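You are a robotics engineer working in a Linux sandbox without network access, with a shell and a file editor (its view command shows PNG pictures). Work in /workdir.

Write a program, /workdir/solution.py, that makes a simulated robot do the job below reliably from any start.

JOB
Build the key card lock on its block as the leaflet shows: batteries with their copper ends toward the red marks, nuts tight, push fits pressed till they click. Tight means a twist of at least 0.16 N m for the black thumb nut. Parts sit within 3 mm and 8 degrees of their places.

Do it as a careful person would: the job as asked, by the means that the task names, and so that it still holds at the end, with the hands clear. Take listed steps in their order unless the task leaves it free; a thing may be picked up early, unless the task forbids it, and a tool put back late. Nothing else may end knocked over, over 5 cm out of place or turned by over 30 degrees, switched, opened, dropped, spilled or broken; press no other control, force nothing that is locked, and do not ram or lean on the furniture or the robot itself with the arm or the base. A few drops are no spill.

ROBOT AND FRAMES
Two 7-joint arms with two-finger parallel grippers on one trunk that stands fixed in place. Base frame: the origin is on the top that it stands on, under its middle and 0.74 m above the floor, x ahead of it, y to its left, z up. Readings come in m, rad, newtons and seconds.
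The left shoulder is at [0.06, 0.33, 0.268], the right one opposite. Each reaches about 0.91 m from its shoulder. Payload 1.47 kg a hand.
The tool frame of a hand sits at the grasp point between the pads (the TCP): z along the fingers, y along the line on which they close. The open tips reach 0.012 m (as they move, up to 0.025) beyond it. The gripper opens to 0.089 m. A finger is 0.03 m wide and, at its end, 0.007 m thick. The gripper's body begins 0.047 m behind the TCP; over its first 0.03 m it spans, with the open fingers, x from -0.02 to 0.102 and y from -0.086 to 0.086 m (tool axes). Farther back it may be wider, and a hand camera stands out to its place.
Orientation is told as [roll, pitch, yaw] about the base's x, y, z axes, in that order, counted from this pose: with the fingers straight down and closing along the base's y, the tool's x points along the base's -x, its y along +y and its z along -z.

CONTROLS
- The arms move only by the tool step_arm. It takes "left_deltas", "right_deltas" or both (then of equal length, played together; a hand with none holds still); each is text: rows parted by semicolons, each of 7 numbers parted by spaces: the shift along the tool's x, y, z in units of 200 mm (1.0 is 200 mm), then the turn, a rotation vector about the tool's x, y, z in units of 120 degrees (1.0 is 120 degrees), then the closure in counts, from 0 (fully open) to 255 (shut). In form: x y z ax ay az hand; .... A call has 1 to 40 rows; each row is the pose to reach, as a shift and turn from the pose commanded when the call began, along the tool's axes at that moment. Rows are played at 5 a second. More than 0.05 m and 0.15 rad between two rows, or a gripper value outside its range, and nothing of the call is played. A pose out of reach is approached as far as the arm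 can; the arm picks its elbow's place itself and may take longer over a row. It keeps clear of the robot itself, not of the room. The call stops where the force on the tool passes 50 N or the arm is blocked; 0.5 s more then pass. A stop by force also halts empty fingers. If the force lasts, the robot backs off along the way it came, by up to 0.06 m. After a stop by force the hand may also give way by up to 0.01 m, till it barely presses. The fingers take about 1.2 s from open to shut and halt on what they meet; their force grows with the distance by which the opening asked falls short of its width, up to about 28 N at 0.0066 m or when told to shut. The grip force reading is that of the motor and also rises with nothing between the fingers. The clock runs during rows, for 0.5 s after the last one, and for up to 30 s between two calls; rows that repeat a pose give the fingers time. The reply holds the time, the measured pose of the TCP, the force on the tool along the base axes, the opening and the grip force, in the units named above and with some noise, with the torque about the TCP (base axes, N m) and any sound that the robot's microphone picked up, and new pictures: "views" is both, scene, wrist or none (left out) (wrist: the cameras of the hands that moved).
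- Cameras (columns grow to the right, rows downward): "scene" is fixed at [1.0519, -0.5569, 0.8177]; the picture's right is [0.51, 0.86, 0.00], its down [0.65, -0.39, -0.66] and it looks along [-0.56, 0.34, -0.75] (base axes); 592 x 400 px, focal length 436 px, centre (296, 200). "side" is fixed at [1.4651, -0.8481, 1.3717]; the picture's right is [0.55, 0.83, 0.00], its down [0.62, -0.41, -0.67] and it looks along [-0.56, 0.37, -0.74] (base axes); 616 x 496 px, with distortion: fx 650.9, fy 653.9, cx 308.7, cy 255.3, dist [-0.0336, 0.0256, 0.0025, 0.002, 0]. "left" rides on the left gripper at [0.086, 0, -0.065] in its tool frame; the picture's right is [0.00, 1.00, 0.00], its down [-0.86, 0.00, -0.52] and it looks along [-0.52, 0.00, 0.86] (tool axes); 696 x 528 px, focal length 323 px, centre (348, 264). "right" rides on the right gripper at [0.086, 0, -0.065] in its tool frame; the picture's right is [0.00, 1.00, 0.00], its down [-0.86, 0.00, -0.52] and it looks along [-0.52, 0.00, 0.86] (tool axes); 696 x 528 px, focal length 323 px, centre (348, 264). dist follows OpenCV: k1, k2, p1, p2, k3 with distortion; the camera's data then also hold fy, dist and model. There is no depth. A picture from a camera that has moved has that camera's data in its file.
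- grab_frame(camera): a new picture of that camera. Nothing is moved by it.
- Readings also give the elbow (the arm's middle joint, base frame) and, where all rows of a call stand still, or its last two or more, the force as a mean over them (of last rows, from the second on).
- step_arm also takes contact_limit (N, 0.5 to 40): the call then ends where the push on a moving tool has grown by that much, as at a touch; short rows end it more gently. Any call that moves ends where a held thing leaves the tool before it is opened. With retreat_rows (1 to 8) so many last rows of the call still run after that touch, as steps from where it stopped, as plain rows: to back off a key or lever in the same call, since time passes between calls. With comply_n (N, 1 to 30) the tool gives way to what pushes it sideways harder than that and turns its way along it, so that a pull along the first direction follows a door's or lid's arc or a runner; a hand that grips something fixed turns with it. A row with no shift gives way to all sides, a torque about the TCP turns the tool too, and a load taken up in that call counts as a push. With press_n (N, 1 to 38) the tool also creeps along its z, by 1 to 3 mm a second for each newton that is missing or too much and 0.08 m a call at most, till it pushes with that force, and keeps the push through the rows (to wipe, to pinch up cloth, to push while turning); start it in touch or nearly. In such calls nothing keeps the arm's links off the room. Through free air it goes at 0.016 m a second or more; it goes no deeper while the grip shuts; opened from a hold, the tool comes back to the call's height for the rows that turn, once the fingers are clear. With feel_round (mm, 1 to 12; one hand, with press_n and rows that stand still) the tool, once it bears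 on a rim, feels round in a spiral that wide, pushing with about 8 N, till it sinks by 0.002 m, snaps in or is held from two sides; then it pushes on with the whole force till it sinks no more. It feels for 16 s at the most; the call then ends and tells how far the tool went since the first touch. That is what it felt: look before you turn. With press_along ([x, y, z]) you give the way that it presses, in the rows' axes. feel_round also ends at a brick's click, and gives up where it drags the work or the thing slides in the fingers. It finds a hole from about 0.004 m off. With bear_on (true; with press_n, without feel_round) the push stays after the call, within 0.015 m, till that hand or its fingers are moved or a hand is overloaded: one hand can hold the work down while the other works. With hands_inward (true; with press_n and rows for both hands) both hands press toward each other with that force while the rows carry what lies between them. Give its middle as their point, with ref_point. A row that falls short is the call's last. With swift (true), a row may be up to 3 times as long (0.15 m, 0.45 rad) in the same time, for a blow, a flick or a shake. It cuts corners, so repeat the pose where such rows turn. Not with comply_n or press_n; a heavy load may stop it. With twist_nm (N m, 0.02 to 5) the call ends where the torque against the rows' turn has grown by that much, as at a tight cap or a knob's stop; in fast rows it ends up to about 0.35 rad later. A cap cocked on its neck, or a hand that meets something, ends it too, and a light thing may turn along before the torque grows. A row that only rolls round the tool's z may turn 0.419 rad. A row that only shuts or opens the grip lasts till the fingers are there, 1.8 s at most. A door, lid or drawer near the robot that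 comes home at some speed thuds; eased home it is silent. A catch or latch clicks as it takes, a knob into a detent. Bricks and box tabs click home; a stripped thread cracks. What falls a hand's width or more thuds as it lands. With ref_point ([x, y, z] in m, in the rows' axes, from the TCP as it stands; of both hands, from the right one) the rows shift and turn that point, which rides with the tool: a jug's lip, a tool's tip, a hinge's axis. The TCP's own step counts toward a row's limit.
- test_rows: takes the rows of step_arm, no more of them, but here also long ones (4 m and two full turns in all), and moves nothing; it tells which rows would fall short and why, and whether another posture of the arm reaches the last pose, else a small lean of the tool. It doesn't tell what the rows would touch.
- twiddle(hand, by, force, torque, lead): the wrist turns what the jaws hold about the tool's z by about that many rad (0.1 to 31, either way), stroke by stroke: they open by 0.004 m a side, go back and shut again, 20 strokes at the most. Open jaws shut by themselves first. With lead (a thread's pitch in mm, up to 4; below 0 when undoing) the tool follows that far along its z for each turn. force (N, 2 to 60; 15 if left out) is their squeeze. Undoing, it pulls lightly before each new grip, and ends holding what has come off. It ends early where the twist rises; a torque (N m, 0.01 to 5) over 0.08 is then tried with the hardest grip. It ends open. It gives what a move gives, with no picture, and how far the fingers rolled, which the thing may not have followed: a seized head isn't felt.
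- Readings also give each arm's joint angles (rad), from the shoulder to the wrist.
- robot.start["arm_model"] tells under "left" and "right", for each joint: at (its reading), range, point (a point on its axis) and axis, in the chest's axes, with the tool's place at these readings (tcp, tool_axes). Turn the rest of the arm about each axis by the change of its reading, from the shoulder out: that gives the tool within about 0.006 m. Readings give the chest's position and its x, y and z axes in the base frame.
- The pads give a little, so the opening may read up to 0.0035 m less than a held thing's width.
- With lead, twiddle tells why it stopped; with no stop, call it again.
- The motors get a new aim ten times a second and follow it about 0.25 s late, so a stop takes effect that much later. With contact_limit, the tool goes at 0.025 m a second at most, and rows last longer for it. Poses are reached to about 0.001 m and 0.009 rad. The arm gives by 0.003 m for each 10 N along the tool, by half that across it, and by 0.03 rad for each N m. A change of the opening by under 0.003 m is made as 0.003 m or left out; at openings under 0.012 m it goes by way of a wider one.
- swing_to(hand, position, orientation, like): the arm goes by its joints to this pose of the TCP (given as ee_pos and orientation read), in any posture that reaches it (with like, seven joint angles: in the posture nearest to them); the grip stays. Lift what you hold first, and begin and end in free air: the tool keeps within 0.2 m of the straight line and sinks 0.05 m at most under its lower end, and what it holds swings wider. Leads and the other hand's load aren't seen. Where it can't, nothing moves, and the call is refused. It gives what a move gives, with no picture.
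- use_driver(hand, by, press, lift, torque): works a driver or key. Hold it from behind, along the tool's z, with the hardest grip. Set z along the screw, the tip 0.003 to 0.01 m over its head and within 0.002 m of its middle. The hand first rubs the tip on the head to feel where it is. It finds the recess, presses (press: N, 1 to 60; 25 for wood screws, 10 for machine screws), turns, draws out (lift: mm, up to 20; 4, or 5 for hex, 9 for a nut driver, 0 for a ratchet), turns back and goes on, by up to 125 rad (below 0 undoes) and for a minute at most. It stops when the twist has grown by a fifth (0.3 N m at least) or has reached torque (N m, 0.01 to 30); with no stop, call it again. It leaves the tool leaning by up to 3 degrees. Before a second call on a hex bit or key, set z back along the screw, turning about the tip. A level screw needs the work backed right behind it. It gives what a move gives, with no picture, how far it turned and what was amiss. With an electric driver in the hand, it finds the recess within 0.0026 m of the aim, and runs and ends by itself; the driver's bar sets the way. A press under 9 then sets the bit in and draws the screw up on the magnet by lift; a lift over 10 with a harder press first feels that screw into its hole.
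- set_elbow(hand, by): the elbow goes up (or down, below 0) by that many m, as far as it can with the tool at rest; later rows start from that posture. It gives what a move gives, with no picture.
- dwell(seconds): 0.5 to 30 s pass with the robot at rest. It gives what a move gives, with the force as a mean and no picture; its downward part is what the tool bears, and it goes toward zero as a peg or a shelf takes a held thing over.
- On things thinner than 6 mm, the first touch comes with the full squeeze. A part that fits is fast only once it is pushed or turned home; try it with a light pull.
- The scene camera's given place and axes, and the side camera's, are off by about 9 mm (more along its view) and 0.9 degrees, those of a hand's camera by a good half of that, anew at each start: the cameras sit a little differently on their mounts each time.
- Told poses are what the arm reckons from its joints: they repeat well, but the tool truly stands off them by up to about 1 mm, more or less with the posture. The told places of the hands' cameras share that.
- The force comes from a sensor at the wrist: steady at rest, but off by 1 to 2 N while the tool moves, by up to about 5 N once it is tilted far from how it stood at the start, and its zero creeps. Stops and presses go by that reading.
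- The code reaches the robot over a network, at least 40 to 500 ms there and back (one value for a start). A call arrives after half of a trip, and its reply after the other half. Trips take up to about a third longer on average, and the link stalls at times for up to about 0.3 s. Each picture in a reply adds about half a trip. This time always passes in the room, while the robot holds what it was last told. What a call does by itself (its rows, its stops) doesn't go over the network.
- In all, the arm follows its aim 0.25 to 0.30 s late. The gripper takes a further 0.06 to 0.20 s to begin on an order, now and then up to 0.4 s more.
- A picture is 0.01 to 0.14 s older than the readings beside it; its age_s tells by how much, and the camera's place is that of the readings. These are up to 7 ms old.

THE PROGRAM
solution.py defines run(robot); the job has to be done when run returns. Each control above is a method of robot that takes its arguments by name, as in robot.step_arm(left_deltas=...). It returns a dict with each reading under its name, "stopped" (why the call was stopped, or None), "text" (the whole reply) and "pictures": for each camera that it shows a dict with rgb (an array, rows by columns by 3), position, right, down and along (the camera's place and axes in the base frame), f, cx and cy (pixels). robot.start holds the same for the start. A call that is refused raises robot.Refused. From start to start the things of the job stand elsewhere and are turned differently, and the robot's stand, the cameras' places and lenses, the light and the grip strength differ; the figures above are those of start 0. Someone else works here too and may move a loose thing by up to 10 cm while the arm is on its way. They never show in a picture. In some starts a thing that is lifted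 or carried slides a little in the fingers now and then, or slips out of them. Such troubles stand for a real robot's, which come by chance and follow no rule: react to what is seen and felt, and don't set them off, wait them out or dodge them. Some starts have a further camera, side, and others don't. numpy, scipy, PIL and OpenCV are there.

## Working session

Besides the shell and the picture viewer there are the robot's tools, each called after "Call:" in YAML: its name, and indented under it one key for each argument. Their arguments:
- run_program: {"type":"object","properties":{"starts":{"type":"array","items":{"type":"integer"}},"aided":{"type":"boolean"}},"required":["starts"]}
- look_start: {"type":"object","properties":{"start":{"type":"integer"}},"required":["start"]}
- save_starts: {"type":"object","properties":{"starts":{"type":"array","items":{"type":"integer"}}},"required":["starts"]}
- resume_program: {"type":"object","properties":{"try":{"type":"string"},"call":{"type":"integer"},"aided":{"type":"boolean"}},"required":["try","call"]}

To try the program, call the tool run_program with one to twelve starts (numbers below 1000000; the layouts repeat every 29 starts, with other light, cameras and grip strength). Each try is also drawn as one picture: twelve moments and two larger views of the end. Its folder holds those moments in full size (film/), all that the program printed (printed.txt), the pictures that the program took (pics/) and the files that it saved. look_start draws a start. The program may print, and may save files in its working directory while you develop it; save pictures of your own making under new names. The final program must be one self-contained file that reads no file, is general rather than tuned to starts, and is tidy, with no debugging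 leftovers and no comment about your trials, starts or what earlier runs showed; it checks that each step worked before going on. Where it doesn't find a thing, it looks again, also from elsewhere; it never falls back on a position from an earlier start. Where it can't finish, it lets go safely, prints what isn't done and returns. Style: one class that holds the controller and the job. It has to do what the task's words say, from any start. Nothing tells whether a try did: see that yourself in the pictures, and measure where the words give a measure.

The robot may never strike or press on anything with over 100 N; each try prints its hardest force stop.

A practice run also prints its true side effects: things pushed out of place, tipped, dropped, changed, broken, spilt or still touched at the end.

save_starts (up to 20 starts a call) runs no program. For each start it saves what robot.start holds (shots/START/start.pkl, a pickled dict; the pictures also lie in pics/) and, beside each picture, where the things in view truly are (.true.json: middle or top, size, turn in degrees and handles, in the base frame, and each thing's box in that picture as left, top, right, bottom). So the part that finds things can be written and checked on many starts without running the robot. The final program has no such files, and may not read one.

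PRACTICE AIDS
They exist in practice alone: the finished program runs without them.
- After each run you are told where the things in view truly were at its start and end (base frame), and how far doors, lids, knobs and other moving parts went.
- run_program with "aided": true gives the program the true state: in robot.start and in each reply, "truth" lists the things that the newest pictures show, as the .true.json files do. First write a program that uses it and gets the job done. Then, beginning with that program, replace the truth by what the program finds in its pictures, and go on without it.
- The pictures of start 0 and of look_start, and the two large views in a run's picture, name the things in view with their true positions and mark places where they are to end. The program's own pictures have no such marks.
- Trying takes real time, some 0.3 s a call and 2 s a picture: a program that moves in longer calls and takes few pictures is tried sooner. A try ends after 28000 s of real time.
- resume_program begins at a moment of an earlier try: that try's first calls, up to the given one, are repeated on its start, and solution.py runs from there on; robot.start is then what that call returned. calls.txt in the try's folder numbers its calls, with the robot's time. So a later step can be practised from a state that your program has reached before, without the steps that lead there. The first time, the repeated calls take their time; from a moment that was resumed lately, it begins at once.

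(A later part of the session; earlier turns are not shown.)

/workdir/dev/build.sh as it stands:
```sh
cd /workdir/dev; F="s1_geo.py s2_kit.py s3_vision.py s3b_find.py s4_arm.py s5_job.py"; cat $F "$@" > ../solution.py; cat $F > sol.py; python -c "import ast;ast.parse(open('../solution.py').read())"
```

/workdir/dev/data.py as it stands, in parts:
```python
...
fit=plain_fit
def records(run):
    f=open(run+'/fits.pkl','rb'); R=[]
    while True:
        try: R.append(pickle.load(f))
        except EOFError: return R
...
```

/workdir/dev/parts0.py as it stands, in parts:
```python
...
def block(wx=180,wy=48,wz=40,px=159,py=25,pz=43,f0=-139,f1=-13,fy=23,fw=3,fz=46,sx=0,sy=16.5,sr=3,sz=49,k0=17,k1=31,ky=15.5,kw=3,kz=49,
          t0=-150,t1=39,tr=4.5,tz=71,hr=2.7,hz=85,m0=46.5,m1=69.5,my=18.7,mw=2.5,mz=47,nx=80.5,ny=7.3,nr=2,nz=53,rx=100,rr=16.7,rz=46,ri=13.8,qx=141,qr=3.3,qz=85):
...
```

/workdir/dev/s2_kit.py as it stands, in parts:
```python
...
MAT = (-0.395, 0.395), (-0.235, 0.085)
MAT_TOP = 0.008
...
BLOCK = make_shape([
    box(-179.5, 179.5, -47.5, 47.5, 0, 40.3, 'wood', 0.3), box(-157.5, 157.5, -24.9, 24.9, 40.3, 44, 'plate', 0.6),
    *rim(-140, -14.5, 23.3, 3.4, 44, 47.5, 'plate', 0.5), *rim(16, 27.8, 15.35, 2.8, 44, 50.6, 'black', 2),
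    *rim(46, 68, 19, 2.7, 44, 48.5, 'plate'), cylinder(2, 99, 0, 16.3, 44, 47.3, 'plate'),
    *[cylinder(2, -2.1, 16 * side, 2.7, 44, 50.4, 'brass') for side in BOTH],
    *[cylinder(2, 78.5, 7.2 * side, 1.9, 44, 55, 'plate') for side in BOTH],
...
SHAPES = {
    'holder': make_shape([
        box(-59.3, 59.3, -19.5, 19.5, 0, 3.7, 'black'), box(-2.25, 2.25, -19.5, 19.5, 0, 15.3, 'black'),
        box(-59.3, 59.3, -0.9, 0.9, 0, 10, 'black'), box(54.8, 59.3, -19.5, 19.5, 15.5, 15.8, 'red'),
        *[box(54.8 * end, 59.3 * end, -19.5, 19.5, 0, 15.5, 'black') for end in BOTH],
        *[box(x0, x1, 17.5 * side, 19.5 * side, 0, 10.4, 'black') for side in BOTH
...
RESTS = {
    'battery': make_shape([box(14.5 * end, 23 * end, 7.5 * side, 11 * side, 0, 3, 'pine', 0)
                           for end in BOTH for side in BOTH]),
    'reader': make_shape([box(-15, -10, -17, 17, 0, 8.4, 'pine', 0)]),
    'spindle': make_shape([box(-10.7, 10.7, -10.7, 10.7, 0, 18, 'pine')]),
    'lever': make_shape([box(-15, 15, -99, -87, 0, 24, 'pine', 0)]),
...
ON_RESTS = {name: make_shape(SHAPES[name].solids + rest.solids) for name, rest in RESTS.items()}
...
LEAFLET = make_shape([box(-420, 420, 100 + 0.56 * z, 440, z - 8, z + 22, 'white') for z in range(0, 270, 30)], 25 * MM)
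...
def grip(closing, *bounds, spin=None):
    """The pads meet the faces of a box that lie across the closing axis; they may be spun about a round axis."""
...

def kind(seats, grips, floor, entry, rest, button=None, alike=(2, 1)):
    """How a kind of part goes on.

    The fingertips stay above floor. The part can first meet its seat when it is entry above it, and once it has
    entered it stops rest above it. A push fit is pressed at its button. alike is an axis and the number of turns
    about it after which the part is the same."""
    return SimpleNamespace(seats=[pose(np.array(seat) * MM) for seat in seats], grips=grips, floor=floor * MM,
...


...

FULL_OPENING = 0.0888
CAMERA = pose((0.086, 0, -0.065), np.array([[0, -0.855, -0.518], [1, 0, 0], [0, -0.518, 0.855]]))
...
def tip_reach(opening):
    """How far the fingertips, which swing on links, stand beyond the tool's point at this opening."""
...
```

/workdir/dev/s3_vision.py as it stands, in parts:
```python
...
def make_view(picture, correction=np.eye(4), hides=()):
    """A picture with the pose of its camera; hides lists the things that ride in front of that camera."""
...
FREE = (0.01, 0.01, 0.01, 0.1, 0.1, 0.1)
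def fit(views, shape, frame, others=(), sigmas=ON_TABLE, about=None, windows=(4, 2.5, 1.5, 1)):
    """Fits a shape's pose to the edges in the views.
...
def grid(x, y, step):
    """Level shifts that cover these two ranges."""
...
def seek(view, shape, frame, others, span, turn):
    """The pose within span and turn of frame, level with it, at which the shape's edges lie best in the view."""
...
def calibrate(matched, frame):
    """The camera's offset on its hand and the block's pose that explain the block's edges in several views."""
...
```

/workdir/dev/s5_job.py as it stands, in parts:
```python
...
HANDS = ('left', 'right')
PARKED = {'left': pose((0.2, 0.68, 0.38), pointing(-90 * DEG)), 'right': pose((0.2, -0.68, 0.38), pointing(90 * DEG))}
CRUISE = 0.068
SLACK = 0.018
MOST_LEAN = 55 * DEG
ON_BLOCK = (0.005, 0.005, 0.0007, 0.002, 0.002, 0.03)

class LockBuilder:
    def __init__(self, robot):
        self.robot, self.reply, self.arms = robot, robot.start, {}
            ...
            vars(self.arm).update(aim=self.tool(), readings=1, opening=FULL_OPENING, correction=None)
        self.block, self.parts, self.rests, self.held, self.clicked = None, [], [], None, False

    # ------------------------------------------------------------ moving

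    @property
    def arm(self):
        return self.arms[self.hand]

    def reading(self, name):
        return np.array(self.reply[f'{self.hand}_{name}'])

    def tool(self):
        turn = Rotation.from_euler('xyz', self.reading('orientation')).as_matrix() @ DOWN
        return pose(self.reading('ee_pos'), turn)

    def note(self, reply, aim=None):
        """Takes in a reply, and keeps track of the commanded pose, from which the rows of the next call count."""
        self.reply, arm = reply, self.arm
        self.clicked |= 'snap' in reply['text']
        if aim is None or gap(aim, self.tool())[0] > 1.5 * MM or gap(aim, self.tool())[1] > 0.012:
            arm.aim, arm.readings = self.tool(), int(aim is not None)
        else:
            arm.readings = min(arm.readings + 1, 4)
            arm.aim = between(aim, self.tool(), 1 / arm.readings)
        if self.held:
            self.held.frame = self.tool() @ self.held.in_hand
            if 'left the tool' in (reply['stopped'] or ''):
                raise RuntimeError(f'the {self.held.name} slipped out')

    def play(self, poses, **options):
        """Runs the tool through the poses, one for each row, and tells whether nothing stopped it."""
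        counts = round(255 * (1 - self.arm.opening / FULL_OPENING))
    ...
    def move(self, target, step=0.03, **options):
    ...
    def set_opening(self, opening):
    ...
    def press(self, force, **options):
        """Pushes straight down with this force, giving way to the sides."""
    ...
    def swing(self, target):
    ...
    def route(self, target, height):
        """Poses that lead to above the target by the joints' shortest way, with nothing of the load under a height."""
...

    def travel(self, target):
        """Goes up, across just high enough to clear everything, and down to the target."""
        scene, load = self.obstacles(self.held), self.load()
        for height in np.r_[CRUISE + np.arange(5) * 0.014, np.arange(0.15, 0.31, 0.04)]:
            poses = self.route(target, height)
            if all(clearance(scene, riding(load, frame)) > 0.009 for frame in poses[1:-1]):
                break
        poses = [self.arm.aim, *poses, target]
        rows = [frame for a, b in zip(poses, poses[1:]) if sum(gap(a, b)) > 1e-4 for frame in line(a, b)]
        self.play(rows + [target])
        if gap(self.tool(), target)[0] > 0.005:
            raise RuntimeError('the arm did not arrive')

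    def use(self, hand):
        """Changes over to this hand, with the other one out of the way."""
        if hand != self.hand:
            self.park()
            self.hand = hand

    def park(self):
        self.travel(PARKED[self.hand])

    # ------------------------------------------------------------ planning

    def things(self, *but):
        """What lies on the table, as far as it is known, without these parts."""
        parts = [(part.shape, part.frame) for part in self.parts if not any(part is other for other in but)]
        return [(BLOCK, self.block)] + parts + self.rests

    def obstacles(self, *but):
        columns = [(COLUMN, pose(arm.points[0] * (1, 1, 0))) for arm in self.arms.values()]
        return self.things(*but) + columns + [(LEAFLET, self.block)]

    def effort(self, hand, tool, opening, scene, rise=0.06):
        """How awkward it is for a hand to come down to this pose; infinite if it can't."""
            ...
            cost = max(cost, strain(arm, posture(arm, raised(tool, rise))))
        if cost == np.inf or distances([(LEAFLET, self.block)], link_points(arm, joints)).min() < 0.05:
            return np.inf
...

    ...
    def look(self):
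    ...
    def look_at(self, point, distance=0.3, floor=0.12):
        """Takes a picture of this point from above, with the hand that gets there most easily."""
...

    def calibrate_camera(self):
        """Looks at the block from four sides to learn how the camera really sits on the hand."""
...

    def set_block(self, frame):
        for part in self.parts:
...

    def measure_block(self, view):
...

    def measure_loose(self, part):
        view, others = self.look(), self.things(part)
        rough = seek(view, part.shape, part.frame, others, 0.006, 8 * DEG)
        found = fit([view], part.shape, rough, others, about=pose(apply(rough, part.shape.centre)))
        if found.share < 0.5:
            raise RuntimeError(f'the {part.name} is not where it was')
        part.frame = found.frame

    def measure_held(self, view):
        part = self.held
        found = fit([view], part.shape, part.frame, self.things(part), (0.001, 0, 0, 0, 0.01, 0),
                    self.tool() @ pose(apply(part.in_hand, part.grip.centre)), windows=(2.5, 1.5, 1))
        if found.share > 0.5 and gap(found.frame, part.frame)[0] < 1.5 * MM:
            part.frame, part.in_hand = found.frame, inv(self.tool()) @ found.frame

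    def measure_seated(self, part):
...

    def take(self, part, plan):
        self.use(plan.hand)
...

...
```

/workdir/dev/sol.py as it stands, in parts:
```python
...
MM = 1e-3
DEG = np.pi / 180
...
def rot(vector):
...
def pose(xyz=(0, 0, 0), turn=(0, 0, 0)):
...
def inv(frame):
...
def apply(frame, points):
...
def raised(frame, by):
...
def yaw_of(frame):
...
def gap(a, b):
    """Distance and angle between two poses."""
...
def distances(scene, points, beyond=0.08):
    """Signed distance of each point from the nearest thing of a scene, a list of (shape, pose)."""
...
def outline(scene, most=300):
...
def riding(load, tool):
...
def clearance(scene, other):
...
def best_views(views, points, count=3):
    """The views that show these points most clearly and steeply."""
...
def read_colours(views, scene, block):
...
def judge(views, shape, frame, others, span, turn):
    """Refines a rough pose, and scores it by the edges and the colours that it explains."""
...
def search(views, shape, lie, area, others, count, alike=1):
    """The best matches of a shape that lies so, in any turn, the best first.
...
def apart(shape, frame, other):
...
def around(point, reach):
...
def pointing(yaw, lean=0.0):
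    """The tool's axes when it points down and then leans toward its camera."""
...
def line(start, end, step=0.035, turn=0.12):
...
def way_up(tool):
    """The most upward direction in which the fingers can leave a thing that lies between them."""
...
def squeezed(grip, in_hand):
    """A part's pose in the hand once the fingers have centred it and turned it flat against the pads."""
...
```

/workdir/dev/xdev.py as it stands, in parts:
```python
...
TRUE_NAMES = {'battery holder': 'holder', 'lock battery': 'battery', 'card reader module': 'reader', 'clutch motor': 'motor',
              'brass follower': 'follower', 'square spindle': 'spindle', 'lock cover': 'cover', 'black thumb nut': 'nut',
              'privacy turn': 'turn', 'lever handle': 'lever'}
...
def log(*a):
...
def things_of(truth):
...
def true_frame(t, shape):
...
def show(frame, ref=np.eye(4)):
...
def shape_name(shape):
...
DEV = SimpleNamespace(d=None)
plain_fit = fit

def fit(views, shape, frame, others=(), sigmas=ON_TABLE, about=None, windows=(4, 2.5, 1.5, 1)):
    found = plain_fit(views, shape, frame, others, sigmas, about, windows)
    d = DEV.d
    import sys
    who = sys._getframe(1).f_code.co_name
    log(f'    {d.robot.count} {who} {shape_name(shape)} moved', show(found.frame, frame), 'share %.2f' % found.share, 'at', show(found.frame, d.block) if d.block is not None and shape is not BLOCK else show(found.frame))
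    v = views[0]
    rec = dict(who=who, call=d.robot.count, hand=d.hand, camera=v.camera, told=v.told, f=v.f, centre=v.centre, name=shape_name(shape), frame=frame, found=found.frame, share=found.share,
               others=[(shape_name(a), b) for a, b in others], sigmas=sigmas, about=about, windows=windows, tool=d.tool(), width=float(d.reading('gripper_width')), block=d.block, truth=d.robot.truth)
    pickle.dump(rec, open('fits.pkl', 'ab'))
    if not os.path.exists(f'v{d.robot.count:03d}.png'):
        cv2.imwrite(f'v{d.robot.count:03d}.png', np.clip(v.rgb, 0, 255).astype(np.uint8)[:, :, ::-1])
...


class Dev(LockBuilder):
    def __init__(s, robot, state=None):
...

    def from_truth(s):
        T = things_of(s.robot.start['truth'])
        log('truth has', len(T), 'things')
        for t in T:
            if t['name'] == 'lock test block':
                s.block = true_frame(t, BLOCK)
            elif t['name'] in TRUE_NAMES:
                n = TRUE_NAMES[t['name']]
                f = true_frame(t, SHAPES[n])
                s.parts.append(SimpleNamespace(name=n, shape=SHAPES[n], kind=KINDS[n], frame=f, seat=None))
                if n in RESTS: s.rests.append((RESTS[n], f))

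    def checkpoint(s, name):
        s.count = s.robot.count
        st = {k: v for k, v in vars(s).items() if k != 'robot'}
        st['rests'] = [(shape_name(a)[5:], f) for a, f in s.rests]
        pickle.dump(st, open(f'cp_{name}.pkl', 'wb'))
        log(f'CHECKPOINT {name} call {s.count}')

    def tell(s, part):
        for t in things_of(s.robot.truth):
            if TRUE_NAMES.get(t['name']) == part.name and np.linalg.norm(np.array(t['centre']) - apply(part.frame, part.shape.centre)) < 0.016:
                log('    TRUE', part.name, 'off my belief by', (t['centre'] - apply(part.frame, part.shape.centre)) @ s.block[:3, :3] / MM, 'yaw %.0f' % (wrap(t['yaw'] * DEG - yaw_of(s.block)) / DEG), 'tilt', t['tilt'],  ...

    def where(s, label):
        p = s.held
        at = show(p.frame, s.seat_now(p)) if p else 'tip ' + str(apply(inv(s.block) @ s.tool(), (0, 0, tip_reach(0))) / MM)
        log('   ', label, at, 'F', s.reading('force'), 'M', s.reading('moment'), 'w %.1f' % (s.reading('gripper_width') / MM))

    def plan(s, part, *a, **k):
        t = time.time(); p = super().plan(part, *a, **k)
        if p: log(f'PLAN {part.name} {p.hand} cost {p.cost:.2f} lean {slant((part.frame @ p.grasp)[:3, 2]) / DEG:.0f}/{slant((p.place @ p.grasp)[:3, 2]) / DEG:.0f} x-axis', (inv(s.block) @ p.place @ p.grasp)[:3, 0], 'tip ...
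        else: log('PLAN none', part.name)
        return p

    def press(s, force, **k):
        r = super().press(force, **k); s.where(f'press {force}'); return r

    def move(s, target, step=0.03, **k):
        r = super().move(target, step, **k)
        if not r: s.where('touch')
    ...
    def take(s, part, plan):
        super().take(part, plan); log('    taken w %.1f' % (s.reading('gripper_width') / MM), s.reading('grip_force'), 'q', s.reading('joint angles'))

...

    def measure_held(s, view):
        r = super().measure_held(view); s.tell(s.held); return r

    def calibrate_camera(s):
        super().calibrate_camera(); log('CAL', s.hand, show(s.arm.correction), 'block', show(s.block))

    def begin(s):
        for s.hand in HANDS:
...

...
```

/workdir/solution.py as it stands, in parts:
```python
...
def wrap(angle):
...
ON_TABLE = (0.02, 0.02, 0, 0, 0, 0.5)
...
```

```bash
cd /workdir/dev && cp s5_job.py /tmp/s5_old.py && python - <<'E'
s=open('s2_kit.py').read()
a=s.index('def kind'); b=s.index('FULL_OPENING')
s=s[:a]+'''def kind(seats, grips, floor, entry, entered, button=None, alike=(2, 1)):
    """How a kind of part goes on.

    The fingertips stay above floor. The part can first meet its seat when it is entry above it, and it has found
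    its way in once it is less than entered above it. A push fit is pressed at its button. alike is an axis and the
    number of turns about it after which the part is the same."""
    return SimpleNamespace(seats=[pose(np.array(seat) * MM) for seat in seats], grips=grips, floor=floor * MM,
                           entry=entry * MM, entered=entered * MM, button=button and np.array(button) * MM,
                           alike=[rot(np.eye(3)[alike[0]] * 2 * np.pi * k / alike[1]) for k in range(alike[1])],
                           yaws=alike[1] if alike[0] == 2 else 1)


# in the order of the leaflet
KINDS = {
    'holder': kind([(-77.2, 0, 43.7)], [grip(1, -12, 12, -19.6, 19.6, 7, 15)], 5, 4, 3, (0, 0, 15.3)),
    'battery': kind([(-77.4 + x, y, 47.4) for y in (-9.05, 9.05) for x in (-28.55, 28.55)],
                    [grip(1, -7, 7, -6.9, 6.9, 7, 7, spin=0)], 2.5, 12, 9.5, (0, 0, 13.6), (0, 24)),
    'reader': kind([(10.8, 0, 42.2)], [grip(1, -9, 15, -11, 11, 16, 20.7)], 13, 7, 8.5, (0, 0, 20.7)),
    'motor': kind([(57, 0, 43.5)], [grip(1, -7, 7, -16, 16, 9, 15)], 6, 5, 3, (0, -9, 17.6)),
    'follower': kind([(99, 0, 43.5)], [grip(1, 0, 0, -12.9, 12.9, 6, 13)], 4.5, 7, 2.6),
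    'spindle': kind([(99, 0, 43.5)], [grip(axis, -4, 4, -4, 4, 32, 50) for axis in (0, 1)], 28, 14, 6, alike=(2, 4)),
    'cover': kind([(0, 0, 40.2)], [grip(1, -12, 12, -29, 29, 14, 32)], 8, 55, 3),
    'nut': kind([(-149.4, 0, 74.2), (39, 0, 74.2)], [grip(1, 0, 0, -10.9, 10.9, 5, 11.5, spin=2)], 3, 11, 7.5,
                alike=(2, 12)),
    'turn': kind([(138, 0, 74.5)], [grip(1, -12, 12, -4, 4, 13, 23)], 10.5, 9, 7.7, (0, 0, 23), (2, 2)),
    'lever': kind([(99, 0, 74.7)], [grip(0, -8.8, 8.8, -39, -15, 33, 33, spin=1)], 6, 20, 8, (0, 0, 42.2)),
}
EASIEST_SEEN_FIRST = 'cover', 'holder', 'lever', 'battery', 'reader', 'motor', 'follower', 'nut', 'turn', 'spindle'

'''+s[b:]
open('s2_kit.py','w').write(s)

s=open('s5_job.py').read()
s=s.replace('''        self.block, self.parts, self.rests, self.held, self.clicked = None, [], [], None, False
''','''        self.block, self.parts, self.rests, self.held, self.clicked = None, [], [], None, False

    def run(self):
        steps = [(name, seat) for name, kind in KINDS.items() for seat in kind.seats]
        try:
            self.clear_the_view()
            self.find_block()
            self.survey()
            while steps:
                self.complete(*steps[0])
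                steps.pop(0)
        except (RuntimeError, self.robot.Refused) as trouble:
            print(f'Giving up, since {trouble}. Not done:', ', '.join(name for name, _ in steps))
        try:
            self.let_go()
            self.park()
        except (RuntimeError, self.robot.Refused) as trouble:
            print(f'The hand is not parked, since {trouble}.')

    def complete(self, name, seat):
        """Does one step of the leaflet; after a mishap it looks at everything afresh and starts the step over."""
        for attempt in range(1, 7):
            try:
                return self.mount(name, seat)
            except RuntimeError as trouble:
                print(f'Looking again, since {trouble}.')
                self.let_go()
                self.survey(attempt)
        raise RuntimeError(f'the {name} would not go on')
''')
a=s.index('    def travel'); b=s.index('    # ------------------------------------------------------------ planning')
s=s[:a]+'''    def travel(self, target):
        """Goes up, across just high enough to clear everything, and down to the target."""
        scene, load = self.obstacles(self.held), self.load()
        lowest = min(outline(riding(load, frame))[:, 2].min() for frame in (self.arm.aim, target))
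        for height in np.unique(np.maximum(lowest, np.r_[CRUISE + np.arange(5) * 0.014, np.arange(0.15, 0.31, 0.04)])):
            poses = self.route(target, height)
            if all(clearance(scene, riding(load, frame)) > 0.009 for frame in poses[1:-1]):
                break
        poses = [self.arm.aim, *poses, target]
        rows = [frame for a, b in zip(poses, poses[1:]) if sum(gap(a, b)) > 1e-4 for frame in line(a, b)]
        self.play(rows + [target])
        if abs(self.reading('joint angles')[2]) > 0.7:
            self.note(self.robot.set_elbow(hand=self.hand, by=0.15), self.arm.aim)
        distance, angle = gap(self.tool(), target)
        if distance > 0.005 or angle > 0.03:
            raise RuntimeError('the arm did not arrive')

    def use(self, hand):
        """Changes over to this hand, with the other one out of the way."""
        if hand != self.hand:
            self.park()
            self.hand = hand
        if self.block is not None and self.arm.correction is None:
            self.calibrate_camera()

    def park(self):
        self.travel(PARKED[self.hand])

    def clear_the_view(self):
        for self.hand in HANDS:
            self.move(raised(self.arm.aim, max(0.0, PARKED[self.hand][2, 3] - self.arm.aim[2, 3])))
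            self.swing(PARKED[self.hand])

'''+s[b:]
s=s.replace('''        return [(BLOCK, self.block)] + parts + self.rests
''','''        return [] if self.block is None else [(BLOCK, self.block)] + parts + self.rests

    def leaflet(self):
        return [] if self.block is None else [(LEAFLET, self.block)]
''').replace("+ columns + [(LEAFLET, self.block)]","+ columns + self.leaflet()").replace("distances([(LEAFLET, self.block)],","distances(self.leaflet(),")
a=s.index('    def calibrate_camera'); b=s.index('    def set_block')
s=s[:a]+'''    def block_guesses(self):
        """Places to look for the block: where the fixed cameras seem to show it, and then all over the table."""
        for camera in ('scene', 'side'):
            if camera in self.robot.start['pictures']:
                view = make_view(self.robot.grab_frame(camera=camera)['pictures'][camera])
                read_colours([view], [], None)
                for match in search([view], BLOCK, UPRIGHT, (np.eye(4), (0.1, 0.95), (-0.8, 0.8)), [], 4)[:1]:
                    yield match.frame[:3, 3]
        yield from grid((0.4, 0.65), (-0.45, 0.45), 0.25)

    def find_block(self):
        for point in self.block_guesses():
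            self.use(min(HANDS, key=lambda hand: np.linalg.norm(point - self.arms[hand].points[0])))
            view = self.look_at(point, 0.39, 0.33)
            if view is not None:
                read_colours([view], [], None)
                for match in search([view], BLOCK, UPRIGHT, around(point, 0.2), [], 4):
                    if match.share > 0.5 and match.score > 0.9:
                        self.block = match.frame
                        return
        raise RuntimeError('the block is nowhere to be seen')

    def calibrate_camera(self):
        """Looks at the block from four sides and from both ends to learn how the camera really sits on the hand."""
        self.arm.opening, matched = FULL_OPENING, []
        others, out = self.things()[1:], self.block[:3, 3] - self.arm.points[0]
        height = max(0.115, outline(self.things())[:, 2].max() + 0.022)
        for end, yaw in zip((1, -1, 1, -1), np.arctan2(out[1], out[0]) + np.array([45, 135, 225, 315]) * DEG):
            tools = [pose(apply(self.block, (end * x, 0, height - MAT_TOP)), pointing(yaw))
                     for x in np.arange(0.12, -0.17, -0.04)]
            tools = [tool for tool in tools if self.effort(self.hand, tool, FULL_OPENING, self.obstacles(), 0) < 1]
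            if tools:
                self.travel(tools[0])
                view = self.look()
                rough = seek(view, BLOCK, self.block, others, 0.015, 3 * DEG)
                found = fit([view], BLOCK, rough, others, FREE, windows=(6, 4, 2.5, 1.5, 1))
                matched += found.matched if found.share > 0.4 else []
        if len(matched) < 3:
            raise RuntimeError(f'the {self.hand} camera could not be calibrated')
        self.arm.correction, block = calibrate(matched, self.block)
        self.set_block(block)

    def survey(self, attempt=0):
        """Looks over the whole mat, from other places at each attempt, and finds the parts that lie there."""
        across = (-0.1, -0.04, -0.16)[attempt % 3]
        points = [apply(self.block, (x, across, 0)) for x in np.linspace(-0.3, 0.3, 5 + attempt % 2)]
        if np.linalg.norm(points[0] - self.arm.aim[:3, 3]) > np.linalg.norm(points[-1] - self.arm.aim[:3, 3]):
            points.reverse()
        views = [view for view in map(self.look_at, points) if view is not None]
        for part in self.loose():
            read_colours(views, self.things(part), self.block)
            near = best_views(views, apply(part.frame, part.shape.points[::20]))
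            if judge(near, part.shape, part.frame, self.things(part), 0.002, 0.03).score < 0.8 * part.score:
                self.forget(part)
        for name in EASIEST_SEEN_FIRST:
            self.find_parts(name, views)

    def loose(self, name=None):
        return [part for part in self.parts if part.seat is None and name in (None, part.name)]

    def forget(self, part):
        self.parts = [other for other in self.parts if other is not part]

    def find_parts(self, name, views):
        """Searches the mat for the parts of this kind whose places are not known."""
        kind, shape = KINDS[name], SHAPES[name]
        missing = len(kind.seats) - sum(part.name == name for part in self.parts)
        if not missing:
            return
        on_rests = name in RESTS and sum(rest is RESTS[name] for rest, _ in self.rests) < len(kind.seats)
        read_colours(views, self.things(), self.block)
        matches = search(views, ON_RESTS[name] if on_rests else shape, UPRIGHT, (self.block, *MAT), self.things(),
                         2 + 3 * missing, kind.yaws)
        for match in matches:
            taken = any(apart(shape, match.frame, part.frame) < shape.radius for part in self.loose(name))
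            if missing and match.score > 0.55 and not taken:
                missing -= 1
                self.rests += [(RESTS[name], match.frame)] if on_rests else []
                self.parts.append(SimpleNamespace(name=name, shape=shape, kind=kind, frame=match.frame, seat=None,
                                                  score=match.score))

'''+s[b:]
a=s.index('    def measure_loose'); b=s.index('    def measure_held')
s=s[:a]+'''    def measure_loose(self, part):
        """Takes a close look at a part, which may have been moved or turned, and tells whether it lay as thought."""
        view, others, before = self.look(), self.things(part), part.frame
        read_colours([view], others, self.block)
        best = judge([view], part.shape, before, others, 0.004, 6 * DEG)
        for match in search([view], part.shape, before, around(apply(before, part.shape.centre), 0.03), others, 3,
                            part.kind.yaws)[:1]:
            best = match if match.score > best.score + 0.1 else best
        if best.share < 0.4 or best.score < 0.7:
            self.forget(part)
            raise RuntimeError(f'the {part.name} is not where it was')
        part.frame = best.frame
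        return apart(part.shape, part.frame, before) < 0.006 and (part.name == 'nut' or gap(part.frame, before)[1] < 0.2)

'''+s[b:]
a=s.index('    def take')
s=s[:a]+'''    def hover(self, part, plan):
        """Brings the open fingers to just above a part."""
        self.use(plan.hand)
        self.arm.opening = plan.grip.width + SLACK
        tool = part.frame @ plan.grasp
        lowest = outline(riding(self.load(), tool))[:, 2].min()
        self.travel(raised(pose(0.03 * way_up(tool)) @ tool, max(0.0, CRUISE - 0.03 - lowest)))

    def take(self, part, plan):
        tool = part.frame @ plan.grasp
        self.move(pose(0.025 * way_up(tool)) @ tool)
        if not self.move(tool, contact_limit=6):
            raise RuntimeError(f'the fingers met something beside the {part.name}')
        if abs(self.set_opening(plan.grip.width - 0.012) - plan.grip.width) > 2.5 * MM:
            raise RuntimeError(f'the fingers missed the {part.name}')
        part.grip, part.in_hand = plan.grip, squeezed(plan.grip, inv(self.tool()) @ part.frame)
        part.home, self.held = self.tool() @ part.in_hand, part
        self.move(raised(self.arm.aim, 0.022), 0.008)

    def release(self, slack=SLACK / 2):
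        self.held = None
        self.set_opening(float(self.reading('gripper_width')) + slack)
        self.move(pose(0.025 * way_up(self.arm.aim)) @ self.arm.aim, 0.01)

    def let_go(self):
        """Frees the hand; what it still holds goes back to where it was taken."""
        if self.held:
            tool = self.held.home @ inv(self.held.in_hand)
            self.travel(raised(tool, 0.025))
            self.move(raised(tool, -0.002), 0.004, contact_limit=3)
        self.release()

    def seat_now(self, part):
        """Where a part belongs: the spindle goes where the follower lies, and the lever where the spindle stands."""
        under = [other for other in self.parts if other.name == {'spindle': 'follower', 'lever': 'spindle'}.get(part.name)]
        seat = self.block @ part.goal
        return under[0].frame @ inv(self.block @ under[0].seat) @ seat if under else seat

    def height(self, part):
        return part.frame[2, 3] - self.seat_now(part)[2, 3]

    def over(self, part, height, aside=(0, 0, 0)):
        """The tool's pose that puts the held part this high over its seat."""
        return pose(self.block[:3, :3] @ aside) @ raised(self.seat_now(part), height) @ inv(part.in_hand)

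    def line_up(self, part):
        """Holds a part just over its seat and measures both. The cover would hide the block, so it stays aside."""
        self.travel(self.over(part, part.kind.entry + 0.012, (0, -0.11 if part.name == 'cover' else 0, 0)))
        view = self.look()
        self.measure_held(view)
        self.measure_block(view)
        self.move(self.over(part, part.kind.entry + 0.012))
        self.move(self.over(part, part.kind.entry + 0.003))

    def insert(self, part):
        """Lowers a part till it touches. While it catches on its seat, it is tried in ever wider rings round that."""
        self.clicked, heights = False, []
        for aside in RINGS:
            if heights:
                clear = self.height(part) + 0.002
                self.play([raised(self.arm.aim, 0.002), *[self.over(part, clear, aside)] * 2])
            self.move(self.over(part, -0.003, aside), 0.002 if part.kind.entry < 0.03 else 0.004, contact_limit=3)
            heights.append(self.height(part))
            if heights[-1] < part.kind.entered:
                return
        raise RuntimeError(f'the {part.name} keeps catching on its seat')

    def push_home(self):
        """Presses harder and harder till it clicks, and eases off again."""
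        for force in (12, 21, 30, 38):
            if not self.clicked:
                self.press(force)
        self.press(1)

    def poke(self, part):
        """Presses a push fit with the closed fingertips."""
        button, scene, options = apply(self.seat_now(part), part.kind.button), self.obstacles(part), []
        for yaw in yaw_of(self.block) + np.arange(0, 360, 180 if part.name == 'battery' else 90) * DEG:
            for lean in np.array([0, 10, 20, 30]) * DEG:
                tool = pose(button, pointing(yaw, lean)) @ pose((0.015 if lean else 0, 0, -tip_reach(0)))
                options.append((self.effort(self.hand, raised(tool, 0.001), 0, scene) + 3 * lean, tool))
        tool = min(options, key=lambda option: option[0])[1]
        self.arm.opening = 0.0
        above = raised(tool, part.kind.entered + 0.006)
        if gap(self.arm.aim, above)[1] < 0.1:
            self.play(line(self.arm.aim, above, 0.008) + [above] * 3)
        else:
            self.travel(above)
        self.move(raised(tool, -0.002), 0.003, contact_limit=3)
        self.push_home()
        self.move(raised(self.arm.aim, 0.025))

    def screw_down(self, part):
        """Runs a nut down its thread and tells whether it came tight."""
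        self.press(4)
        self.held = None
        for _ in range(5):
            self.note(self.robot.twiddle(hand=self.hand, by=31, force=20, torque=0.25, lead=0.8))
            if self.reply['stopped']:
                break
        return 'torque asked for' in (self.reply['stopped'] or '')

    def fetch(self, name, seat):
        """Picks up the nearest part of a kind with a grip that suits this seat."""
        if not self.loose(name):
            raise RuntimeError(f'the {name} is not to be seen')
        kind, centre = KINDS[name], SHAPES[name].centre
        part = min(self.loose(name), key=lambda part: gap(part.frame, self.block @ seat)[0])
        goals = [seat @ pose(centre, turn) @ pose(-centre) for turn in kind.alike]
        for _ in range(3):
            plan = self.plan(part, [self.block @ goal for goal in goals], MAT_TOP + seat[2, 3] + kind.floor, name == 'nut')
            if plan is None:
                raise RuntimeError(f'the {name} cannot be gripped where it lies')
            part.goal = inv(self.block) @ plan.place
            self.hover(part, plan)
            if self.measure_loose(part):
                self.take(part, plan)
                return part
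        raise RuntimeError(f'the {name} does not lie still')

    def mount(self, name, seat):
        part = self.fetch(name, seat)
        self.line_up(part)
        self.insert(part)
        fast = part.kind.button is None
        if name == 'nut':
            fast = self.screw_down(part)
        elif not fast and name != 'battery':
            self.push_home()
        self.release(0.005 if name == 'battery' else SLACK / 2)
        if part.kind.button is not None and not self.clicked:
            self.poke(part)
        if not (fast or self.clicked):
            raise RuntimeError(f'the {name} did not come fast')
        part.frame, part.seat = self.seat_now(part), part.goal
        self.arm.opening = 0.06
        self.play([raised(self.arm.aim, 0.015)] * 4)
        self.measure_seated(part)
'''
s=s.replace('''ON_BLOCK = (0.005''','''UPRIGHT = pose((0, 0, MAT_TOP))
RINGS = [ring * 0.9 * MM * np.array([np.cos(angle), np.sin(angle), 0])
         for ring in range(4) for angle in np.linspace(0, 2 * np.pi, max(1, 6 * ring), endpoint=False) + ring]
ON_BLOCK = (0.005''')
s=s.replace('''            if 'left the tool' in (reply['stopped'] or ''):
                raise RuntimeError(f'the {self.held.name} slipped out')
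''','''            if 'left the tool' in (reply['stopped'] or ''):
                part, self.held = self.held, None
                self.forget(part)
                raise RuntimeError(f'the {part.name} slipped out')
''')
s=s.replace("(0.001, 0, 0, 0, 0.01, 0),","(0.001, 0, 0, 0, 0.01, 0.01 * (part.name == 'cover')),")
open('s5_job.py','w').write(s)
E
sh build.sh; grep -n "set_elbow" -A8 ../runs/*/log.txt | head -20; grep -c . s5_job.py
```

```text
450
```

```bash
cd /workdir/dev && python - <<'E'
s=open('xdev.py').read()
a=s.index('def fit(views'); b=s.index('class Dev')
s=s[:a]+'''def fit(views, shape, frame, others=(), sigmas=ON_TABLE, about=None, windows=(4, 2.5, 1.5, 1)):
    found = plain_fit(views, shape, frame, others, sigmas, about, windows)
    d = DEV.d
    import sys
    who = sys._getframe(1).f_code.co_name
    if who in ('judge', '<listcomp>'): return found
    log(f'    {d.robot.count} {who} {shape_name(shape)} moved', show(found.frame, frame), 'share %.2f' % found.share, 'at', show(found.frame, d.block) if d.block is not None and shape is not BLOCK else show(found.frame))
    return found


'''+s[b:]
a=s.index('    def from_truth'); b=s.index('    def checkpoint')
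s=s[:a]+'''    def from_truth(s):
        for t in things_of(s.robot.start['truth']):
            if t['name'] == 'lock test block':
                s.block = true_frame(t, BLOCK)
            elif t['name'] in TRUE_NAMES:
                n = TRUE_NAMES[t['name']]
                f = true_frame(t, SHAPES[n])
                s.parts.append(SimpleNamespace(name=n, shape=SHAPES[n], kind=KINDS[n], frame=f, seat=None, score=1))
                if n in RESTS: s.rests.append((RESTS[n], f))

    def look(s):
        import sys
        v = super().look(); who = sys._getframe(1).f_code.co_name
        bare = lambda p: {k: x for k, x in vars(p).items() if k not in ('shape', 'kind')}
        rec = dict(who=who, call=s.robot.count, hand=s.hand, camera=v.camera, told=v.told, f=v.f, centre=v.centre, tool=s.tool(), width=float(s.reading('gripper_width')),
                   block=s.block, truth=s.robot.truth, parts=[bare(p) for p in s.parts], held=s.held and bare(s.held), rests=[(shape_name(a)[5:], f) for a, f in s.rests], time=s.reply['time_s'])
        pickle.dump(rec, open('views.pkl', 'ab'))
        cv2.imwrite(f'v{s.robot.count:03d}.png', np.clip(v.rgb, 0, 255).astype(np.uint8)[:, :, ::-1])
        if s.held: s.tell(s.held, 'HELD ' + who, s.tool())
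        return v

    def audit(s):
        """true things that no believed part stands for"""
        for t in things_of(s.robot.truth):
            n = TRUE_NAMES.get(t['name'])
            if n and s.block is not None and not any(p.name == n and np.linalg.norm(np.array(t['centre']) - apply(p.frame, p.shape.centre)) < 0.006 for p in s.parts):
                log('    UNKNOWN', n, apply(inv(s.block), t['centre']) / MM, 'yaw %.0f' % (wrap(t['yaw'] * DEG - yaw_of(s.block)) / DEG), 'tilt', t['tilt'], 'size', t['size'])

    def survey(s, attempt=0):
        t = time.process_time(); super().survey(attempt)
        s.robot.grab_frame(camera='scene')
        log('SURVEY', attempt, '%.0f s cpu' % (time.process_time() - t), ' '.join('%s%.2f' % (p.name[:3], p.score) for p in s.loose())); s.audit()
        for p in s.loose():
            if attempt == 0 or not hasattr(p, 'told'): log('    found', p.name, show(p.frame, s.block)); p.told = 1

    def mount(s, name, seat):
        s.checkpoint(f'{s.robot.count}_{name}')
        try:
            return super().mount(name, seat)
        except RuntimeError as e:
            log('TROUBLE', e, 'at call', s.robot.count, 'tool', show(s.tool(), s.block), 'q', s.reading('joint angles'))
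            s.robot.grab_frame(camera='scene'); s.audit(); s.look(); s.audit()
            raise

    def measure_loose(s, part):
        f = part.frame; r = super().measure_loose(part)
        log('    loose moved', show(part.frame, f), r); s.tell(part); return r

    def note(s, reply, aim=None):
        q = s.reading('joint angles')
        super().note(reply, aim)
        import sys
        if sys._getframe(1).f_code.co_name == 'travel': log('    elbow', q, '->', s.reading('joint angles'))

'''+s[b:]
a=s.index('    def tell'); b=s.index('    def where')
s=s[:a]+'''    def tell(s, part, label='TRUE', axes=None):
        axes = s.block if axes is None else axes
        for t in things_of(s.robot.truth):
            if TRUE_NAMES.get(t['name']) == part.name and np.linalg.norm(np.array(t['centre']) - apply(part.frame, part.shape.centre)) < 0.016 + 0.03 * (part.name not in ('battery',)):
                log('   ', label, part.name, 'off by', ((t['centre'] - apply(part.frame, part.shape.centre)) @ axes[:3, :3] / MM).round(1), 'yaw %.0f' % (wrap(t['yaw'] * DEG - yaw_of(part.frame)) / DEG), 'tilt', t['tilt'])

'''+s[b:]
s=s.replace("s.reading('grip_force'), 'q', s.reading('joint angles'))","s.reading('grip_force'), 'q', s.reading('joint angles')); s.look()")
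s=s.replace('''    def measure_held(s, view):
        r = super().measure_held(view); s.tell(s.held); return r

''','')
a=s.index('    def begin')
s=s[:a]
open('xdev.py','w').write(s)
s=open('data.py').read()
s=s.replace("def records(run):\n    f=open(run+'/fits.pkl','rb')","def records(run,name='fits'):\n    f=open(run+f'/{name}.pkl','rb')")
open('data.py','w').write(s)
E
cat > /tmp/x1.py <<'E'
def run(robot):
    import traceback
    try:
        d = Dev(robot); d.run(); log('END', d.reply['time_s'])
    except Exception:
        log(traceback.format_exc()); print('EXC')
E
sh build.sh xdev.py /tmp/x1.py; python -m pyflakes ../solution.py 2>&1 | head; sed -n 1,400p xdev.py | grep -n "def " 
```

```text
python3.13: No module named pyflakes
10:def log(*a):
15:    def __init__(s, robot, count=0):
19:    def __getattr__(s, name):
20:        def call(**kw):
32:def things_of(truth):
36:def true_frame(t, shape):
42:def show(frame, ref=np.eye(4)):
47:def shape_name(shape):
55:def fit(views, shape, frame, others=(), sigmas=ON_TABLE, about=None, windows=(4, 2.5, 1.5, 1)):
66:    def __init__(s, robot, state=None):
76:    def from_truth(s):
86:    def look(s):
97:    def audit(s):
104:    def survey(s, attempt=0):
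111:    def mount(s, name, seat):
120:    def measure_loose(s, part):
124:    def note(s, reply, aim=None):
130:    def checkpoint(s, name):
137:    def tell(s, part, label='TRUE', axes=None):
143:    def where(s, label):
148:    def plan(s, part, *a, **k):
154:    def press(s, force, **k):
157:    def move(s, target, step=0.03, **k):
162:    def take(s, part, plan):
165:    def measure_seated(s, part):
168:    def calibrate_camera(s):
```

```bash
cd /workdir/dev && cat > /tmp/x2.py <<'E'
def run(robot):
    import traceback
    try:
        for k in list(KINDS)[1:]: KINDS[k].skip = 1
        class D(Dev):
            def complete(s, name, seat):
                if name == 'holder': super().complete(name, seat)
        d = D(robot); d.run(); log('END', d.reply['time_s'])
    except Exception:
        log(traceback.format_exc()); print('EXC')
E
sh build.sh xdev.py /tmp/x2.py
```

```text
(no output)
```

Call:
run_program:
  starts: [9,22,24]
  aided: true

```text
start 9: the program ran to its end; ended at 186 s after 67 calls; force stops 0; side effects: none; picture: runs/019_start9/film.png
truly, at the start (base frame, m): lock test block middle [0.528, 0.159, 0.051], turned 81.0 degrees; brass follower middle [0.594, 0.391, 0.015], turned 61.0 degrees; square spindle middle [0.681, 0.382, 0.033], turned 81.0 degrees; lock cover middle [0.643, 0.14, 0.025], turned 81.0 degrees; battery holder middle [0.635, -0.147, 0.016], turned 85.0 degrees; lock battery middle [0.503, -0.171, 0.015], turned 81.0 degrees; lock battery middle [0.516, -0.087, 0.015], turned -99.0 degrees; lock battery middle [0.557, -0.18, 0.015], turned -99.0 degrees; lock battery middle [0.571, -0.096, 0.015], turned 81.0 degrees; card reader module middle [0.703, -0.01, 0.019], turned 81.0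 degrees; clutch motor middle [0.716, 0.068, 0.017], turned 151.0 degrees; black thumb nut middle [0.729, 0.152, 0.015], turned 81.0 degrees; black thumb nut middle [0.739, 0.213, 0.015], turned 81.0 degrees; lever handle middle [0.662, 0.461, 0.029], turned 81.0 degrees; privacy turn middle [0.75, 0.28, 0.02], turned 111.0 degrees; door lock leaflet middle [0.29, 0.328, 0.133], turned 88.0 degrees
truly, at the end (base frame, m): lock test block middle [0.528, 0.159, 0.051], turned 81.0 degrees; brass follower middle [0.594, 0.391, 0.015], turned 61.0 degrees; square spindle middle [0.681, 0.382, 0.033], turned 81.0 degrees; lock cover middle [0.643, 0.14, 0.025], turned 81.0 degrees; battery holder middle [0.515, 0.083, 0.059], turned 81.0 degrees; lock battery middle [0.503, -0.171, 0.015], turned 81.0 degrees; lock battery middle [0.516, -0.087, 0.015], turned -99.0 degrees; lock battery middle [0.557, -0.18, 0.015], turned -99.0 degrees; lock battery middle [0.571, -0.096, 0.015], turned 81.0 degrees; card reader module middle [0.703, -0.01, 0.019], turned 81.0 degrees; clutch motor middle [0.716, 0.068, 0.017], turned 151.0 degrees; black thumb nut middle [0.729, 0.152, 0.015], turned 81.0 degrees; black thumb nut middle [0.739, 0.213, 0.015], turned 81.0 degrees; lever handle middle [0.662, 0.461, 0.029], turned 81.0 degrees; privacy turn middle [0.75, 0.28, 0.02], turned 111.0 degrees

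start 22: the program ran to its end; ended at 143 s after 53 calls; force stops 0; side effects: none; picture: runs/019_start22/film.png
truly, at the start (base frame, m): lock test block middle [0.474, 0.083, 0.051], turned 164.0 degrees; brass follower middle [0.251, 0.175, 0.015], turned 144.0 degrees; square spindle middle [0.269, 0.26, 0.033], turned 164.0 degrees; lock cover middle [0.506, 0.195, 0.025], turned 164.0 degrees; battery holder middle [0.79, 0.155, 0.016], turned 168.0 degrees; lock battery middle [0.799, 0.02, 0.015], turned 164.0 degrees; lock battery middle [0.717, 0.043, 0.015], turned -16.0 degrees; lock battery middle [0.814, 0.073, 0.015], turned -16.0 degrees; lock battery middle [0.732, 0.096, 0.015], turned 164.0 degrees; card reader module middle [0.662, 0.238, 0.019], turned 164.0 degrees; clutch motor middle [0.586, 0.259, 0.017], turned -126.0 degrees; black thumb nut middle [0.504, 0.282, 0.015], turned 164.0 degrees; black thumb nut middle [0.444, 0.299, 0.015], turned 164.0 degrees; lever handle middle [0.189, 0.251, 0.029], turned 164.0 degrees; privacy turn middle [0.379, 0.317, 0.02], turned -166.0 degrees; door lock leaflet middle [0.354, -0.122, 0.133], turned 166.0 degrees
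truly, at the end (base frame, m): lock test block middle [0.474, 0.083, 0.051], turned 164.0 degrees; brass follower middle [0.251, 0.175, 0.015], turned 144.0 degrees; square spindle middle [0.269, 0.26, 0.033], turned 164.0 degrees; lock cover middle [0.506, 0.195, 0.025], turned 164.0 degrees; battery holder middle [0.548, 0.062, 0.059], turned 164.0 degrees; lock battery middle [0.799, 0.02, 0.015], turned 164.0 degrees; lock battery middle [0.717, 0.043, 0.015], turned -16.0 degrees; lock battery middle [0.814, 0.073, 0.015], turned -16.0 degrees; lock battery middle [0.732, 0.096, 0.015], turned 164.0 degrees; card reader module middle [0.662, 0.238, 0.019], turned 164.0 degrees; clutch motor middle [0.586, 0.259, 0.017], turned -126.0 degrees; black thumb nut middle [0.504, 0.282, 0.015], turned 164.0 degrees; black thumb nut middle [0.444, 0.299, 0.015], turned 164.0 degrees; lever handle middle [0.189, 0.251, 0.029], turned 164.0 degrees; privacy turn middle [0.379, 0.317, 0.02], turned -166.0 degrees

start 24: the program ran to its end; ended at 168 s after 52 calls; force stops 0; side effects: none; picture: runs/019_start24/film.png
truly, at the start (base frame, m): lock test block middle [0.576, -0.198, 0.051], turned 1.0 degrees; brass follower middle [0.817, -0.223, 0.015], turned -19.0 degrees; square spindle middle [0.823, -0.309, 0.033], turned 1.0 degrees; lock cover middle [0.578, -0.315, 0.025], turned 1.0 degrees; battery holder middle [0.294, -0.357, 0.016], turned 5.0 degrees; lock battery middle [0.247, -0.231, 0.015], turned 1.0 degrees; lock battery middle [0.332, -0.23, 0.015], turned -179.0 degrees; lock battery middle [0.248, -0.286, 0.015], turned -179.0 degrees; lock battery middle [0.333, -0.285, 0.015], turned 1.0 degrees; card reader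 module middle [0.44, -0.4, 0.019], turned 1.0 degrees; clutch motor middle [0.519, -0.399, 0.017], turned 71.0 degrees; black thumb nut middle [0.604, -0.398, 0.015], turned 1.0 degrees; black thumb nut middle [0.666, -0.397, 0.015], turned 1.0 degrees; lever handle middle [0.898, -0.277, 0.029], turned 1.0 degrees; privacy turn middle [0.734, -0.396, 0.02], turned 31.0 degrees; door lock leaflet middle [0.646, 0.063, 0.133], turned -15.0 degrees
truly, at the end (base frame, m): lock test block middle [0.576, -0.198, 0.051], turned 1.0 degrees; brass follower middle [0.817, -0.223, 0.015], turned -19.0 degrees; square spindle middle [0.823, -0.309, 0.033], turned 1.0 degrees; lock cover middle [0.578, -0.315, 0.025], turned 1.0 degrees; battery holder middle [0.499, -0.2, 0.059], turned 1.0 degrees; lock battery middle [0.247, -0.231, 0.015], turned 1.0 degrees; lock battery middle [0.332, -0.23, 0.015], turned -179.0 degrees; lock battery middle [0.248, -0.286, 0.015], turned -179.0 degrees; lock battery middle [0.333, -0.285, 0.015], turned 1.0 degrees; card reader module middle [0.44, -0.4, 0.019], turned 1.0 degrees; clutch motor middle [0.519, -0.399, 0.017], turned 71.0 degrees; black thumb nut middle [0.604, -0.398, 0.015], turned 1.0 degrees; black thumb nut middle [0.666, -0.397, 0.015], turned 1.0 degrees; lever handle middle [0.898, -0.277, 0.029], turned 1.0 degrees; privacy turn middle [0.734, -0.396, 0.02], turned 31.0 degrees
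```

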